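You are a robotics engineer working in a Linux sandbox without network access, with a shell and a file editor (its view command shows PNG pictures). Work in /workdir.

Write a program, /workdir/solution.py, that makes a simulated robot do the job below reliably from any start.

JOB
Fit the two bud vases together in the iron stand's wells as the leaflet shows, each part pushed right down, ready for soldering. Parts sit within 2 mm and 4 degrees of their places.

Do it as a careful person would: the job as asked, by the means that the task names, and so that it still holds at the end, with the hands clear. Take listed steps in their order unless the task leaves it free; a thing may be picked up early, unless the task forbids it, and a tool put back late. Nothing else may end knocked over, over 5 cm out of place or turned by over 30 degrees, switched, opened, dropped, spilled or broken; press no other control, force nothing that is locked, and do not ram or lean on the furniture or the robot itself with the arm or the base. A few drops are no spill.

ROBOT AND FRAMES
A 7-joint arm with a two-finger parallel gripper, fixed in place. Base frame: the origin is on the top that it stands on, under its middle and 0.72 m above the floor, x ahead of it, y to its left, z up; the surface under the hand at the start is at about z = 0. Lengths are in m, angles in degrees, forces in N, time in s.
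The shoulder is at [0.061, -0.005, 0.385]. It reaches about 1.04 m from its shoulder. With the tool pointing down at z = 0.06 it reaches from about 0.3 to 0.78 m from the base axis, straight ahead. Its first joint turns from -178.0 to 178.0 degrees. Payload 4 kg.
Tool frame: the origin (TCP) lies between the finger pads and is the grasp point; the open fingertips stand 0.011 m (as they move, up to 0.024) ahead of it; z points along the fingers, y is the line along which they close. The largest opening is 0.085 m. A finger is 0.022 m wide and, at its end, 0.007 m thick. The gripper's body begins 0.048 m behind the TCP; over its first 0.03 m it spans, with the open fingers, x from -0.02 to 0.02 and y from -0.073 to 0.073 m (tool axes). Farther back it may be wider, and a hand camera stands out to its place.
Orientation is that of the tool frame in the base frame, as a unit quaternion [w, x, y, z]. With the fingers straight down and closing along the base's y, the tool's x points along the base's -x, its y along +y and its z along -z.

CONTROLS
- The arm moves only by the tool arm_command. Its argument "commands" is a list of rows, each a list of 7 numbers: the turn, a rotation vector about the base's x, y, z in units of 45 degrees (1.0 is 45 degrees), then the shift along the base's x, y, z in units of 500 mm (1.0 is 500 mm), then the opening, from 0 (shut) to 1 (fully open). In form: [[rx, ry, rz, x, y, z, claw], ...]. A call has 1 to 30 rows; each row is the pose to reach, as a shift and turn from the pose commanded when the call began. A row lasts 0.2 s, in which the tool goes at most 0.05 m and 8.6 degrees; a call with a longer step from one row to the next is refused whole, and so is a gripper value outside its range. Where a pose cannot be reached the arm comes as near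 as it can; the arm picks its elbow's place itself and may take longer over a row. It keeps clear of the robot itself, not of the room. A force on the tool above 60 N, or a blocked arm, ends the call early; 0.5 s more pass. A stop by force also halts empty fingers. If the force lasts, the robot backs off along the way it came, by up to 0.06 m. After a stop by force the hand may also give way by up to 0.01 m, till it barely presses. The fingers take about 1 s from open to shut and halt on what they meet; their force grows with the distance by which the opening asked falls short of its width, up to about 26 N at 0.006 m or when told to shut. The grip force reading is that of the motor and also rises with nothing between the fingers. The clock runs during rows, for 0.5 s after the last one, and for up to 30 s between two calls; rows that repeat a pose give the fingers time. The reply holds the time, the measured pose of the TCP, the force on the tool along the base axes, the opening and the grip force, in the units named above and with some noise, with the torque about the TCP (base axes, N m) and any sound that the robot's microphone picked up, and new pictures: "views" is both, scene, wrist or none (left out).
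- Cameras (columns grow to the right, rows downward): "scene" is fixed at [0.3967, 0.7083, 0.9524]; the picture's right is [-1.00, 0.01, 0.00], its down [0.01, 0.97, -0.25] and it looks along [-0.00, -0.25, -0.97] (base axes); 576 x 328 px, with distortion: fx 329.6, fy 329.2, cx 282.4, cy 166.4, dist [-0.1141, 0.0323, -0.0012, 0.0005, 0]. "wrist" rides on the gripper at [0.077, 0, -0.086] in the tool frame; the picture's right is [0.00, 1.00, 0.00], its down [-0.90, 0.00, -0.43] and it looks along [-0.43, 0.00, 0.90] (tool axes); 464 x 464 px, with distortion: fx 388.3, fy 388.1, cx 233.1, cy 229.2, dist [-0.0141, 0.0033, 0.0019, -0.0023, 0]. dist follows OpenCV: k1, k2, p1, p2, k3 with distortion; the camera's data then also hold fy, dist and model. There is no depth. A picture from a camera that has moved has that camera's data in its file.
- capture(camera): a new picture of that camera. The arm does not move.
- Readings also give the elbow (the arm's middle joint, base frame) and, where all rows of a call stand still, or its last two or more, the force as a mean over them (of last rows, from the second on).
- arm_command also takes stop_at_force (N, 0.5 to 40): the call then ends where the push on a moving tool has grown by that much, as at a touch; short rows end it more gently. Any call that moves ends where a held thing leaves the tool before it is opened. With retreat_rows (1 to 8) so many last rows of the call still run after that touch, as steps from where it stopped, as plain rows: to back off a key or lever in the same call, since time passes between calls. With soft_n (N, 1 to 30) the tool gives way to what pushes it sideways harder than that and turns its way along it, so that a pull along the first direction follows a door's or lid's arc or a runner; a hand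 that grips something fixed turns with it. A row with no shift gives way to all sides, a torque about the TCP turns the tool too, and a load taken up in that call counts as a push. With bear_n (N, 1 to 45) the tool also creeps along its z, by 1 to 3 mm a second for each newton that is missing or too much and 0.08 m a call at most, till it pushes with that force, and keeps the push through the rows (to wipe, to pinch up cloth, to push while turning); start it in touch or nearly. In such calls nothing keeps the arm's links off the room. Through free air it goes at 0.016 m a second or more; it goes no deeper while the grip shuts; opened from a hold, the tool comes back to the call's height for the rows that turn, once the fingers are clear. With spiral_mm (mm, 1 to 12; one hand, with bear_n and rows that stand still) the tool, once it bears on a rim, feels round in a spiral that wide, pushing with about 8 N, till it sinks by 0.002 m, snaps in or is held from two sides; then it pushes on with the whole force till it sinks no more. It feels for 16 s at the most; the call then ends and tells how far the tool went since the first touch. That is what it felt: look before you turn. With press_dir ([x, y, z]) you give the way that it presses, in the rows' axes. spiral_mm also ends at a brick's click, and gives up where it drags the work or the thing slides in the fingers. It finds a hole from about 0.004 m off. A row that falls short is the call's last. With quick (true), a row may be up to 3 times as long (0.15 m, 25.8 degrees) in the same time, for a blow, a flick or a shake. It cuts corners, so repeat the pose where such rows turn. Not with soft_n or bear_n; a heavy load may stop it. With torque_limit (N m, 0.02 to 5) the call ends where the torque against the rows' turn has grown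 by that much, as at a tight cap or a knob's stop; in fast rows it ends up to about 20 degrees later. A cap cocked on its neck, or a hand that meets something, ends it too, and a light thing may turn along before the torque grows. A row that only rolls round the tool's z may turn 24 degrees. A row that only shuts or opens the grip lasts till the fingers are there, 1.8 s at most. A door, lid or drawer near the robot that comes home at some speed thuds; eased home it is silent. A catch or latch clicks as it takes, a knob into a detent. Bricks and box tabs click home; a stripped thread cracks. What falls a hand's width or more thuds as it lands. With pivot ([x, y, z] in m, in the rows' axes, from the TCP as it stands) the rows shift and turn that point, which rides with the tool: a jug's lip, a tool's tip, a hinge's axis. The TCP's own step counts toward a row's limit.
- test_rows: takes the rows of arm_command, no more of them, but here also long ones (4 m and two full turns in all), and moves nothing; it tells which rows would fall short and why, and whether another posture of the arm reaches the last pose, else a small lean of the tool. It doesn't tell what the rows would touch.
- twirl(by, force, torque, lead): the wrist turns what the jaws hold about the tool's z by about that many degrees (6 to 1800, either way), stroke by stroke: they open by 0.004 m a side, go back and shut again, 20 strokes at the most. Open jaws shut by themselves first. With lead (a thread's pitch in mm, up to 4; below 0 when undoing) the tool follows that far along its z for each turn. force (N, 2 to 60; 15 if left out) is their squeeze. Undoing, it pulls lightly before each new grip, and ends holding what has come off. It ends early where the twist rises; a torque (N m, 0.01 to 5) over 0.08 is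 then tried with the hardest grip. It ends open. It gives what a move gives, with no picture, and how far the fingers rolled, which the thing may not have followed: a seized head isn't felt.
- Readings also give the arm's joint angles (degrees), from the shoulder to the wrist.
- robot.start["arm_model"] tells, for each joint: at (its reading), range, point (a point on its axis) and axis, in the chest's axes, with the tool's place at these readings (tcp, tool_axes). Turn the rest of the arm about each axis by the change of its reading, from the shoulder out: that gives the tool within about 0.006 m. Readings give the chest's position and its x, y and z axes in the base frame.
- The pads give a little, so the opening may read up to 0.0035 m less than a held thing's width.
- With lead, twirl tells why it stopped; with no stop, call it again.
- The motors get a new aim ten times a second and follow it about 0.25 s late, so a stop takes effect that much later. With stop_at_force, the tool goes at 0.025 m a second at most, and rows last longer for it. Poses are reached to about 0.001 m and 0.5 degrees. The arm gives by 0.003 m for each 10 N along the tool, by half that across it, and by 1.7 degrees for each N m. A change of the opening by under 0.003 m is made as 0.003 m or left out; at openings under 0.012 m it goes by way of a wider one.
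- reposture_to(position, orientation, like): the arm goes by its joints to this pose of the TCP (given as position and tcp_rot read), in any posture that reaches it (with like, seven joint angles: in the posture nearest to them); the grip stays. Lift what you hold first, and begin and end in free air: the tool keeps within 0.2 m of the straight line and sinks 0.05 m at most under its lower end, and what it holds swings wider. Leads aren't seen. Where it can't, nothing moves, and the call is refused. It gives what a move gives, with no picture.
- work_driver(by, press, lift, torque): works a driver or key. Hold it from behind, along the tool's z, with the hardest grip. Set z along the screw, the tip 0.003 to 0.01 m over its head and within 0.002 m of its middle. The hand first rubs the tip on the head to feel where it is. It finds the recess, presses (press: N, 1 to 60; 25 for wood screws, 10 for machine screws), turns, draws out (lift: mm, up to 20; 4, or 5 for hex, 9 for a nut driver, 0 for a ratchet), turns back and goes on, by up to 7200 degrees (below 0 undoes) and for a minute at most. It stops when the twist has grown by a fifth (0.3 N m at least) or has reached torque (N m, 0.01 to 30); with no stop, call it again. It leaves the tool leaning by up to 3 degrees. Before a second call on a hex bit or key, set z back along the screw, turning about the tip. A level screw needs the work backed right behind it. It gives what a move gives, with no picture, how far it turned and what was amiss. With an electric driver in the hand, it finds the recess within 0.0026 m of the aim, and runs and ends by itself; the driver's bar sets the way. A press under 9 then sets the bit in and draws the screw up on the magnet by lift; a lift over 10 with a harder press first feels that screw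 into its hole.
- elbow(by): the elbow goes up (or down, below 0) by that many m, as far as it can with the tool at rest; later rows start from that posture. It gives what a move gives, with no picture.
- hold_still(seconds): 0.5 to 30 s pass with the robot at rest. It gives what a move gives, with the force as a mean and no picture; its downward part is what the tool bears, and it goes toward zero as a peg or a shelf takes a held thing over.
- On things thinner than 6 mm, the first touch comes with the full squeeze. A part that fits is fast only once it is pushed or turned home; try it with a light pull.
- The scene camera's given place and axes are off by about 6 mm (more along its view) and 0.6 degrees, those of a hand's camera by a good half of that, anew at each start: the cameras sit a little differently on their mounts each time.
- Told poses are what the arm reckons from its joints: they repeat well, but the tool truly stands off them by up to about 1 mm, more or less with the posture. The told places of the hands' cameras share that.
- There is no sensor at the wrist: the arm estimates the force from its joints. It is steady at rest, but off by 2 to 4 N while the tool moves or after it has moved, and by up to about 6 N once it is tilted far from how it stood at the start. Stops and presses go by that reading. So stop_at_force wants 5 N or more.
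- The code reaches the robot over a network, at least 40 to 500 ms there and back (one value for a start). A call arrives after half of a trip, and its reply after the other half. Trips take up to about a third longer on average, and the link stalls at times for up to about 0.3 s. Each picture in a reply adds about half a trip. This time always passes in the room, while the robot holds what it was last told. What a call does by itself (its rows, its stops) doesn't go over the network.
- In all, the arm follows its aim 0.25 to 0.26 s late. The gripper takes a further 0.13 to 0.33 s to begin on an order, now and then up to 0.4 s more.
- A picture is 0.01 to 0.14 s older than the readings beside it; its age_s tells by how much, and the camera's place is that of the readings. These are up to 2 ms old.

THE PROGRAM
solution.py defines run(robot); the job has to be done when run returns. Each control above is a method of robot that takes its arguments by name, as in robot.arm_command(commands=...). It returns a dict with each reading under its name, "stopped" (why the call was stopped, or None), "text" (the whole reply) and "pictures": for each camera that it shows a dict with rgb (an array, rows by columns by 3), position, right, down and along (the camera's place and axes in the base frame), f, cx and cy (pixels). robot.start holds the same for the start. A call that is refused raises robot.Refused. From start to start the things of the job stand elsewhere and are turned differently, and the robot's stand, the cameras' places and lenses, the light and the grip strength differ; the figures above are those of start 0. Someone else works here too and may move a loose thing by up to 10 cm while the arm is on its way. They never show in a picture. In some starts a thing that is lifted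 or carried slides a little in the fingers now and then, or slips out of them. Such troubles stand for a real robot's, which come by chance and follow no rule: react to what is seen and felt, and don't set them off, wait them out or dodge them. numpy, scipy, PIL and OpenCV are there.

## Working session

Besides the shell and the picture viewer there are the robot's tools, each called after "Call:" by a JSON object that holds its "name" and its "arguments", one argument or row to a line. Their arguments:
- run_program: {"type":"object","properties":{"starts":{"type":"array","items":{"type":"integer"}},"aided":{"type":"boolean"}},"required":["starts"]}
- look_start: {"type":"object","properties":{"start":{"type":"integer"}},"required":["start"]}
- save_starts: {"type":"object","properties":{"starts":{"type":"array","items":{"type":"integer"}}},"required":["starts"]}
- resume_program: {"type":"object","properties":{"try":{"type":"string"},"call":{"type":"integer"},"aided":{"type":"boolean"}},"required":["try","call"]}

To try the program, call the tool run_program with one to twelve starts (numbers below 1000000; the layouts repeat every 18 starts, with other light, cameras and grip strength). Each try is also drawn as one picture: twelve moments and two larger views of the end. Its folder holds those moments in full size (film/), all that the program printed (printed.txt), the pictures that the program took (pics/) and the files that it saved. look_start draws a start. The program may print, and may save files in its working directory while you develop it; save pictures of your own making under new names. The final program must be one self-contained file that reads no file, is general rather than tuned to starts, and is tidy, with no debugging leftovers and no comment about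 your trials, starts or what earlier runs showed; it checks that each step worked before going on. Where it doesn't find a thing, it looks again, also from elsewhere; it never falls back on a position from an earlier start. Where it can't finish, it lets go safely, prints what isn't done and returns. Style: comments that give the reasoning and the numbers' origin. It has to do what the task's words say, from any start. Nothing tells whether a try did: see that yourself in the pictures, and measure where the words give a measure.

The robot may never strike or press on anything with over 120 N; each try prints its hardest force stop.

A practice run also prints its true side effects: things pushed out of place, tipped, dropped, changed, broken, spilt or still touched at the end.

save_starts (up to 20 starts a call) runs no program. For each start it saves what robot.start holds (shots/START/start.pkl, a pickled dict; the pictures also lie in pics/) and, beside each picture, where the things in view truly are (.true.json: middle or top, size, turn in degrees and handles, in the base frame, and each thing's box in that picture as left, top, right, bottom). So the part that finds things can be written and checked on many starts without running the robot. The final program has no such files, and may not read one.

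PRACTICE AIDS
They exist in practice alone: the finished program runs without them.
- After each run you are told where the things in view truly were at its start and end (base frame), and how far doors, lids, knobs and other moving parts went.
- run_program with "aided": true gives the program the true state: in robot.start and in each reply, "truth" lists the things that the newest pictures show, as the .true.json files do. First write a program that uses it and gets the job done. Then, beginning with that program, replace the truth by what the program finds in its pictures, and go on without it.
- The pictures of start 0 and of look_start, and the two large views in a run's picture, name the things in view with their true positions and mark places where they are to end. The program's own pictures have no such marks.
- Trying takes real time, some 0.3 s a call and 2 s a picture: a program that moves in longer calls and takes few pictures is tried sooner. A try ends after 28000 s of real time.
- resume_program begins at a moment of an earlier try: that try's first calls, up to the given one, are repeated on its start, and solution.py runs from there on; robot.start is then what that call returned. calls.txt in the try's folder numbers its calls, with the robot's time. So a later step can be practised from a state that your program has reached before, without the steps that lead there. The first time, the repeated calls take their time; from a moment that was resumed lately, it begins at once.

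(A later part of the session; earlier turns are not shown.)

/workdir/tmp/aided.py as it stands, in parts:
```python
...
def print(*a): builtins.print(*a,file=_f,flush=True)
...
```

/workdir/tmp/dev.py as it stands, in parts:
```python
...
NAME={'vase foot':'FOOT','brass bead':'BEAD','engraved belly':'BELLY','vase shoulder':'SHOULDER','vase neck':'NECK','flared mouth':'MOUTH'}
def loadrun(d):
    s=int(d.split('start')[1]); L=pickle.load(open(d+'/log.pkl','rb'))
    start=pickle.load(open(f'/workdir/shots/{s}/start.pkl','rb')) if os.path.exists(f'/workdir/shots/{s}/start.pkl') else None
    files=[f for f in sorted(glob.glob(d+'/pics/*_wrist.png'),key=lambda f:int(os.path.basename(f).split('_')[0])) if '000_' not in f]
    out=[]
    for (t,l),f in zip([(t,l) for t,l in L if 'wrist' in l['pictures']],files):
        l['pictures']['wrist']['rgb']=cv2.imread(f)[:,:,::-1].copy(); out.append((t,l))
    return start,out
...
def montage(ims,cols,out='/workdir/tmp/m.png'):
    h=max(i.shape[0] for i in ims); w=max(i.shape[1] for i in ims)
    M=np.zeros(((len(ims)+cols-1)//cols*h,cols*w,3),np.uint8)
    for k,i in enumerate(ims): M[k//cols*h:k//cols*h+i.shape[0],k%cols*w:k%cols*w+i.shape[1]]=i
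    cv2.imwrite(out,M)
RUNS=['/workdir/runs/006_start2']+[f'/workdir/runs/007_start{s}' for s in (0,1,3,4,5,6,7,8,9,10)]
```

```bash
cd /workdir; cat tmp/t11.py; echo ------; cat tmp/t12.py; echo -----; cat tmp/t8.py; echo; cat tmp/t7.py; ls runs; ls runs/007_start0 | head; ls start0/pics; sed -n 1,30p runs/007_start0/calls.txt
```

```text
exec(open('/workdir/tmp/dev.py').read())
def find_boards(picture):
    cell = 0.006
    xs, ys = np.arange(-0.5, 1.1, cell), np.arange(-1.1, 1.1, cell)
    points = np.stack(np.meshgrid(xs, ys, BOARD_TOP, indexing='ij'), -1)[:, :, 0]
    uv = pixels(picture, (points - picture['position']) @ camera_axes(picture)).astype(np.float32)
    red,_,blue = cv2.split(cv2.GaussianBlur(picture['rgb'].astype(np.float32), (0, 0), 1)+DARK_LEVEL)
    warm=np.log(red/blue); warm=np.clip(warm-np.median(warm),-.15,.15)
    plan = cv2.remap(warm, uv[..., 0], uv[..., 1], cv2.INTER_LINEAR)
    offsets = grid(*[(-0.33, 0.33, cell)] * 2).reshape(111, 111, 2)
    boards = []
    for angle in range(0, 180, 5):
        local = abs(offsets @ np.c_[heading(angle), heading(angle + 90)][:2])
        on_stand, on_board, near_board = ((local < half).all(-1) for half in (STAND_HALF, BOARD_HALF, BOARD_HALF + 0.03))
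        near_stand=(local < STAND_HALF+.03).all(-1)
        stand, by, board, around = (cv2.filter2D(plan, -1, mask / mask.sum()) for mask in
                                (on_stand, near_stand&~on_stand, on_board & ~on_stand, near_board & ~on_board))
        score = np.maximum(board - around,0)* np.maximum(np.minimum(by,board) - stand,0)
        score[np.hypot(points[..., 0], points[..., 1]) > 0.8] = 0
        boards.append((score.max(), points.reshape(-1, 3)[score.argmax()], angle,score))
    return sorted(boards,key=lambda b:-b[0]),points
ims=[]
for s in range(18):
    st=pickle.load(open(f'shots/{s}/start.pkl','rb')); t0=time.time()
    B,P=find_boards(st['pictures']['scene'])
    far=np.linalg.norm(P-B[0][1],axis=-1)>.1
    print(s,round(B[0][0]*1e3,2),B[0][1],B[0][2],'second',round(max(b[3][far].max() for b in B)*1e3,2),round(time.time()-t0,1))
------
exec(open('/workdir/tmp/dev.py').read())
cal=pickle.load(open('/workdir/tmp/cal.pkl','rb'))
import collections
ims=[];E=collections.defaultdict(list)
for d in RUNS:
    start,L=loadrun(d); m=cal[d]
    t=[t for t in L[0][1]['truth'] if 'stand' in t['name']][0]
    st=Stand(np.r_[t['centre'][:2],STAND_TOP],heading(t['yaw'])); out=heading(t['yaw']-90)
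    V=[View(l,m) for t,l in L[1:3]]
    U,W=np.meshgrid(np.arange(-.3,.3,.001),np.arange(-.14,.14,.001)); P=st.base*[1,1,0]+U[...,None]*st.axis+W[...,None]*out+UP*.02
    a,b=[cv2.remap(v.picture['rgb'][:,:,::-1].copy(),*np.moveaxis(v.project(P).astype(np.float32),-1,0),cv2.INTER_LINEAR) for v in V]
    im=np.where((U<0)[...,None],a,b).copy()
    for u,w in((.23,0),(-.23,0),(.23,-.07),(-.23,-.07)): cv2.circle(im,(int(u*1e3+300),int(w*1e3+140)),10,(0,255,0),1)
    ims.append(im)
    K={k.name:k for k in KINDS}
    for t,l in L:
        if t.endswith('done') or t.endswith('over'):
            v=View(l,m); T=truth(l); name=t.split()[0]
            st2=refine([v],[st],level_freedom(st,turning=True),[p for p,_ in T])[0]; a,s=agreement(v,[st2],[p for p,_ in T])
            E['stand',t].append([*(v.tool.T@(st2.base-st.base))[:2]*1e3,a,s])
            c=[p for p,ti in T if p.kind is K[name] and np.linalg.norm((p.base-v.tcp)[:2])<.01]
            if c and t.endswith('done'):
                p=max(c,key=lambda p:p.base[2]); o=[q for q,_ in T if q is not p]
                q=locate([v],p,o,span=.003); E['part',t].append([*(v.tool.T@(q.base-p.base))[:2]*1e3,likeness([v],q,o),likeness([v],locate([v],p.moved(np.eye(3),UP*.009),o,span=.003),o)])
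for k in sorted(E):
    e=np.array(E[k]); print(k,len(e),'mean',e.mean(0).round(2),'sd',e.std(0).round(2),'min',e.min(0)[2:].round(2),'max',e.max(0)[2:].round(2))
montage(ims[:9],3)
-----
exec(open('/workdir/tmp/dev.py').read())
cal=pickle.load(open('/workdir/tmp/cal.pkl','rb'))
ims=[]
for d,times in ((RUNS[3],(37.8,45.5,68.5,76.2)),(RUNS[8],(41.6,51.5,86.2,456.0))):
    start,L=loadrun(d); m=cal[d]
    for t,l in L:
        if l['time_s'] in times:
            v=View(l,m); T=truth(l)
            p,ti=min([x for x in T if x[0].kind.name==t.split()[0]],key=lambda x:np.linalg.norm(x[0].base-v.tcp))
            ims.append(overlay(v,[p],sc=3,size=460,pad=20))
montage(ims,4)

exec(open('/workdir/tmp/dev.py').read())
cal=pickle.load(open('/workdir/tmp/cal.pkl','rb'))
import collections
K={k.name:k for k in KINDS}
E=collections.defaultdict(list); ims=[]
def inhand(view,part,pivot_h,others=()):
    x,y=view.tool[:,0],view.tool[:,1]; xl=unit(np.cross(y,-UP))
    fr=Freedom([xl,-UP,y],[y],part.at(pivot_h),[1.5*MM,5*MM,.5*MM,.05])
    am=grid((-.003,.003,.001),(-.002,.022,.001),(0,0,1),(-.2,.2,.05))
    sc=scan(view,[part],fr,am,1,others)-0.004*((am/fr.spreads)**2).sum(1)**.5
    return refine([view],[part],fr,others,am[sc.argmax()],(2,2,1.5,1.5))[0]
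GH={'foot':.038,'bead':.005,'belly':.071,'shoulder':.039,'neck':.03,'mouth':.0267}
for d in RUNS[1:]:
    start,L=loadrun(d); m=cal[d]
    for t,l in L:
        if ' ' not in t: continue
        name,ph=t.split(); v=View(l,m); T=truth(l)
        c=[(p,ti) for p,ti in T if p.kind is K[name]]
        if not c: continue
        p,ti=min(c,key=lambda x:np.linalg.norm(x[0].at(GH[name])[:2]-v.tcp[:2])+.1*abs(x[0].base[2]-v.tcp[2]))
        oth=[q for q,_ in T if q is not p]
        if ph=='look' and ti==0 and np.linalg.norm(p.base[:2]-v.tcp[:2])<.01:
            q=locate([v],p,oth); h=round((v.tcp[2]-p.at(GH[name])[2])/.05)
            E[name,'look%d'%h].append([*(v.tool.T@(q.base-p.base)*1e3),0,likeness([v],q,oth)]); last=q
        if ph=='grip' and l['width']>.005 and ti==0:
            q=locate([v],last,oth,span=.003); ref=q.moved(v.tool.T,-v.tool.T@v.tcp); e0=v.tool.T@(q.base-p.base)
            E[name,ph].append([*(e0*1e3),0,likeness([v],q,oth)])
        if ph in('lifted','over','hover') and l['width']>.005 and ti<10:
            g=ref.moved(v.tool,v.tcp); q=inhand(v,g,GH[name]); e=v.tool.T@(q.base-p.base)
            E[name,ph].append([*(e*1e3),q.lean-ti,likeness([v],q)])
            if max(abs(e[:2]))>.002 or abs(e[2])>.003 or abs(q.lean-ti)>3: print(d[-7:],t,l['time_s'],e*1e3,'moved',v.tool.T@(q.base-g.base)*1e3,round(q.lean,1),ti,round(likeness([v],q),2)); ims.append(overlay(v,[q],sc=3,size=300))
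for k in sorted(E):
    e=np.array(E[k]); print(k,len(e),'mean',e.mean(0).round(2),'sd',e.std(0).round(2),'min like %.2f'%e[:,4].min())
montage(ims[:24],6)
002_start1
003_start13
004_start13
005_start13
006_start2
006_start8
007_start0
007_start1
007_start10
007_start3
007_start4
007_start5
007_start6
007_start7
007_start8
007_start9
008_start5
009_start2
calls.txt
dbg.txt
film
film.png
log.pkl
pics
printed.txt
solution.py
000_scene.json
000_scene.png
000_wrist.json
000_wrist.png
1 1.5 s arm_command
2 6.7 s arm_command
3 9.1 s arm_command
4 12.1 s arm_command
5 16.4 s arm_command
6 20.8 s arm_command
7 25.1 s arm_command
8 26.4 s arm_command
9 30.2 s arm_command
10 32.7 s arm_command
11 35.2 s arm_command
12 37.2 s arm_command
13 39.6 s arm_command
14 41.4 s arm_command
15 43.1 s arm_command
16 46.6 s arm_command
17 48.1 s arm_command
18 50.4 s arm_command
19 52.8 s arm_command
20 70.5 s arm_command
21 72.3 s arm_command
22 74.2 s arm_command
23 76.7 s arm_command
24 78.3 s arm_command
25 80.0 s arm_command
26 81.3 s arm_command
27 84.7 s arm_command
28 86.2 s arm_command
29 88.7 s arm_command
30 90.7 s arm_command
```

View /workdir/start0/pics/000_scene.png

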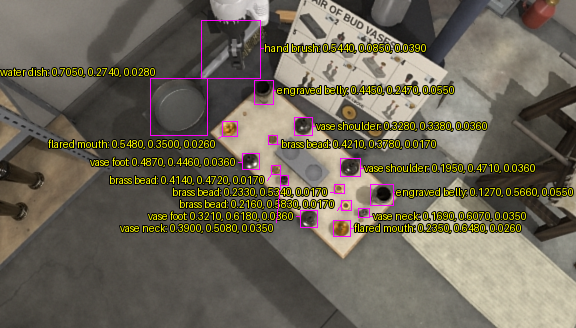

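```bash
cd /workdir; cat > tmp/x.py <<'E'
exec(open('/workdir/tmp/dev.py').read())
start,L=loadrun(RUNS[1])
print(L[0][1]['text'])
print(L[0][1].keys())
print(L[0][1]['truth'][:3])
print([t for t,l in L][:30])
montage([l['pictures']['wrist']['rgb'][:,:,::-1] for t,l in L[:6]],3)
E
python3 tmp/x.py; cat runs/007_start0/printed.txt | tail -20; cat runs/007_start5/dbg.txt | grep -n '!' 
```

```text
time_s: 6.7
position: [0.352, 0.5113, 0.3297]
tcp_rot: [0.001, 0.924, 0.383, -0.002]
force: [-1.5, 0.9, 0.6]
mean force: [-1.62, 0.88, 0.33]
wrist_torque: [-0.31, -0.32, -0.02]
width: 0.0853
grasp_force: 0.1
joint angles: [61.4, 41.8, 2.7, 59.0, -1.9, 79.4, -14.0]
elbow: [0.199, 0.2437, 0.6981]
joints allow a turn about the tool's z of: [180.0, -210.0]
chest position: [-0.0001, 0.0001, 0.3848]
chest axes: [[1.0, 0.0, 0.0], [0.0, 1.0, 0.0], [0.0, 0.0, 1.0]]
dict_keys(['stopped', 'text', 'time_s', 'position', 'tcp_rot', 'force', 'mean force', 'wrist_torque', 'width', 'grasp_force', 'joint angles', 'elbow', "joints allow a turn about the tool's z of", 'chest position', 'chest axes', 'truth', 'pictures'])
[{'name': 'vase foot', 'centre': [0.487, 0.446, 0.036], 'size': [0.048, 0.048, 0.047], 'yaw': -149.0, 'tilt': 0, 'foot_top_z': [0.012, 0.059]}, {'name': 'vase foot', 'centre': [0.321, 0.618, 0.036], 'size': [0.048, 0.048, 0.047], 'yaw': -115.0, 'tilt': 0, 'foot_top_z': [0.012, 0.059]}, {'name': 'brass bead', 'centre': [0.414, 0.472, 0.017], 'size': [0.027, 0.027, 0.01], 'yaw': -48.0, 'tilt': 0, 'foot_top_z': [0.012, 0.022]}]
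['first', 'survey', 'survey', 'cal', 'cal', 'cal', 'foot look', 'foot look', 'foot look', 'foot grip', 'foot lifted', 'foot over', 'foot hover', 'foot done', 'foot look', 'foot look', 'foot look', 'foot grip', 'foot lifted', 'foot over', 'foot hover', 'foot done', 'bead look', 'bead look', 'bead look', 'bead grip', 'bead lifted', 'bead over', 'bead hover', 'bead done']
5:   ! INHAND 46.0 (array([-2. ,  0.7,  0.4]), 0) 0.0129 None
22:   ! INHAND 105.5 (array([-1.6,  0.4,  0.3]), 1) 0.0267 None
25:   ! resync 113.8 [0.5591, 0.0415, 0.0816] [ -0.2   1.7 -19.1] stopped in row 4: it sank and bears again, or is held from two sides; the commanded pose is now the measured one
34:   ! INHAND 138.8 (array([-0.8, -1.3, -0.5]), 0) 0.0264 None
35:   ! INHAND 140.6 (array([-0.9, -1.4, -0.1]), 0) 0.0264 None
38:   ! resync 147.6 [0.5594, 0.1277, 0.0815] [ -1.9  -2.  -19.3] stopped in row 4: it sank and bears again, or is held from two sides; the commanded pose is now the measured one
46:   ! MOVED at 0.045 []
49:   ! resync 177.7 [0.6409, 0.249, 0.0769] [ 5.8 -1.  11. ] None
51:   ! resync 179.0 [0.6348, 0.2499, 0.086] [ -6.1   0.9 -10.9] stopped in row 4: the held thing left the tool; the commanded pose is now the measured one
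52:   ! INHAND 179.0 (array([-10. ,  -8.5,  10.1]), 78) 0.0 stopped in row 4: the held thing left the tool; the commanded pose is now the measured one
53:   ! INHAND 186.1 (array([-209. ,   98.3,  122.5]), 0) 0.0 None
54:   ! LOST [ 0.635  0.25  -0.012] [('belly', array([ 0.629,  0.264, -0.013]), 78)]
```

View /workdir/tmp/m.png

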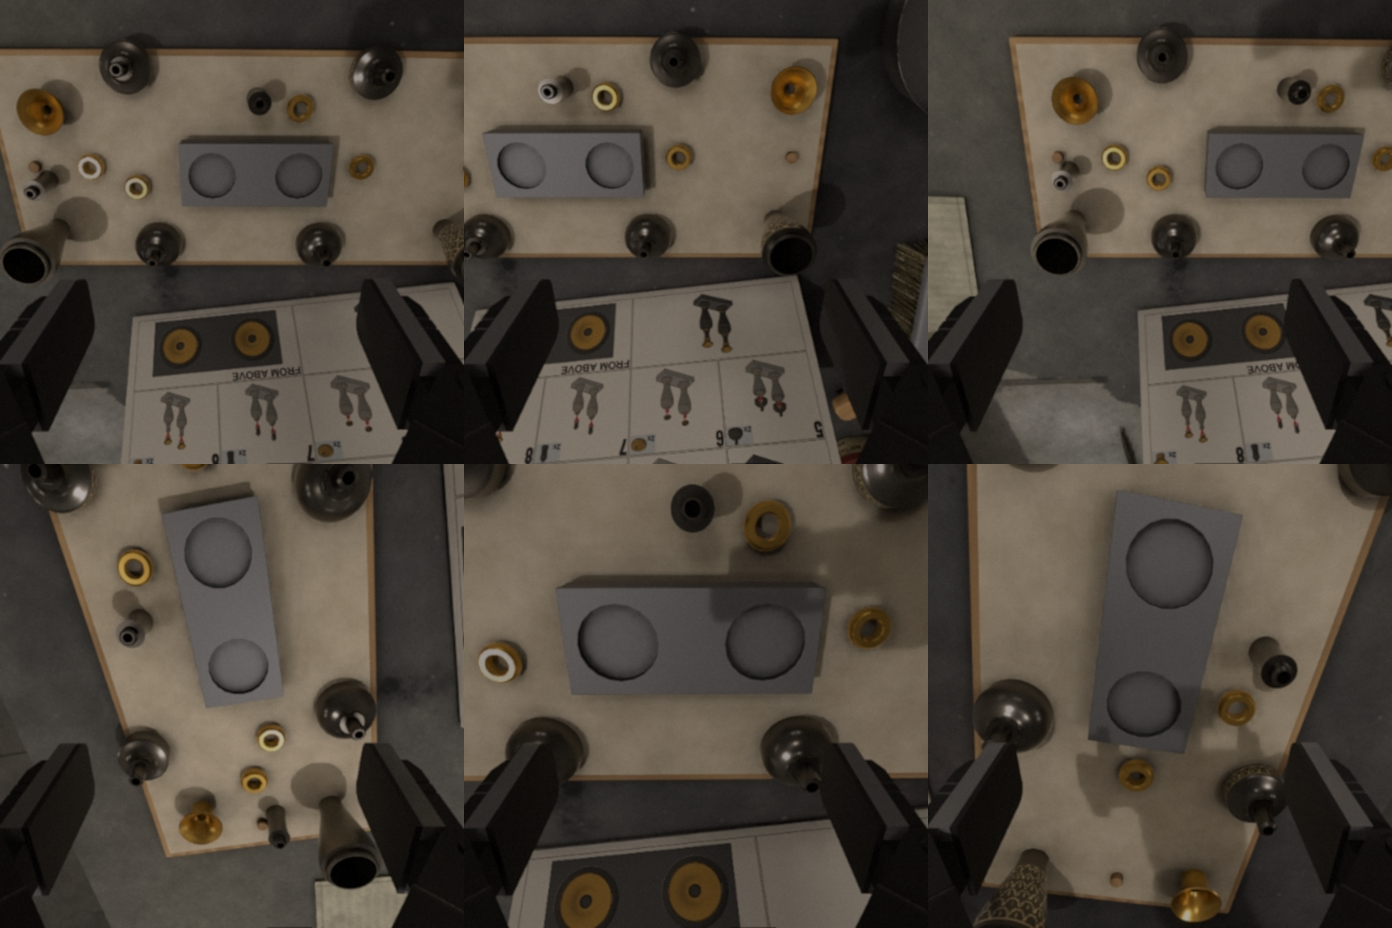

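```bash
cd /workdir; cat > tmp/x.py <<'E'
exec(open('/workdir/tmp/dev.py').read())
for d in RUNS:
    L=pickle.load(open(d+'/log.pkl','rb'))
    known=[]
    for t,l in L:
        if 'truth' not in l or not t: continue
        for x in l['truth']:
            if x['name'] not in NAME or x['centre'][2]>.07: continue
            c=np.array(x['centre'])
            if np.linalg.norm(c-l['position'])<.045: continue
            if not any(n==x['name'] and np.linalg.norm(c[:2]-p[:2])<.004 for n,p in known):
                if l['time_s']>30 and not t.endswith(('done','over','hover','lifted')): print(d[-8:],l['time_s'],t,x['name'],c,x['tilt'],'tcp',l['position'])
                known.append((x['name'],c))
E
python3 tmp/x.py; cat runs/009_start2/printed.txt | cut -c1-400 | head -40; cat solution.py | head -40
```

```text
7_start1 197.5 belly look engraved belly [0.321 0.381 0.034] 78 tcp [0.2308, 0.4137, 0.1351]
7_start1 213.5 belly grip engraved belly [0.312 0.383 0.033] 78 tcp [0.3196, 0.3841, 0.081]
7_start5 163.2 belly look engraved belly [0.635 0.25  0.034] 78 tcp [0.5562, 0.2975, 0.1344]
7_start5 177.7 belly grip engraved belly [0.634 0.263 0.033] 78 tcp [0.6409, 0.249, 0.0769]
7_start5 177.7 belly grip flared mouth [0.643 0.322 0.026] 0 tcp [0.6409, 0.249, 0.0769]
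7_start6 431.9 bead look flared mouth [0.503 0.335 0.026] 0 tcp [0.5176, 0.2578, 0.0827]
7_start9 35.1 foot look vase foot [0.582 0.11  0.036] 0 tcp [0.6061, 0.061, 0.1112]
{'stopped': None, 'text': 'every row is in reach', 'every row is in reach': '', 'pictures': {}}
{'stopped': None, 'text': 'would fall short: row 2 (row 2: joint 4, 7 at its end (1 is at the shoulder); short by 0.472 m and 0.0 degrees; no clear posture reaches the last pose from here)', 'would fall short': 'row 2 (row 2: joint 4, 7 at its end (1 is at the shoulder); short by 0.472 m and 0.0 degrees; no clear posture reaches the last pose from here)', 'pictures': {}}
{'stopped': None, 'text': 'would fall short: row 1, 2 (row 1: joint 6, 7 at its end (1 is at the shoulder); short by 0.001 m and 29.0 degrees; another posture of the arm reaches the last pose)', 'would fall short': 'row 1, 2 (row 1: joint 6, 7 at its end (1 is at the shoulder); short by 0.001 m and 29.0 degrees; another posture of the arm reaches the last pose)', 'pictures': {}}
{'stopped': None, 'text': 'every row is in reach', 'every row is in reach': '', 'pictures': {}}
{'stopped': None, 'text': 'would fall short: row 1 (row 1: joint 6 at its end (1 is at the shoulder); short by 0.0 m and 71.0 degrees; no clear posture reaches the last pose from here)', 'would fall short': 'row 1 (row 1: joint 6 at its end (1 is at the shoulder); short by 0.0 m and 71.0 degrees; no clear posture reaches the last pose from here)', 'pictures': {}}
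{'stopped': None, 'text': 'would fall short: row 1 (row 1: joint 4 at its end (1 is at the shoulder); short by 0.001 m and 48.0 degrees; another posture of the arm reaches the last pose)', 'would fall short': 'row 1 (row 1: joint 4 at its end (1 is at the shoulder); short by 0.001 m and 48.0 degrees; another posture of the arm reaches the last pose)', 'pictures': {}}
def run(robot):
    for rows in ([[0,0,0,0,0,-0.1,1],[0,0,0,0.1,0,-0.1,1]],[[0,0,0,0,0,-0.1,1],[0,0,0,1.4,0,-0.1,1]],[[0,0,2,0,0,0,1],[0,0,3.9,0,0,0,1]],[[0,0,-2,0,0,0,1],[0,0,-3.9,0,0,0,1]],[[0,2.4,0,0,0,0,1]],[[0,-2.4,0,0,0,0,1]]):
        try:
            L=robot.test_rows(commands=rows); print({k:v for k,v in L.items() if k!='truth'})
        except Exception as e: print('EXC',repr(e))
```

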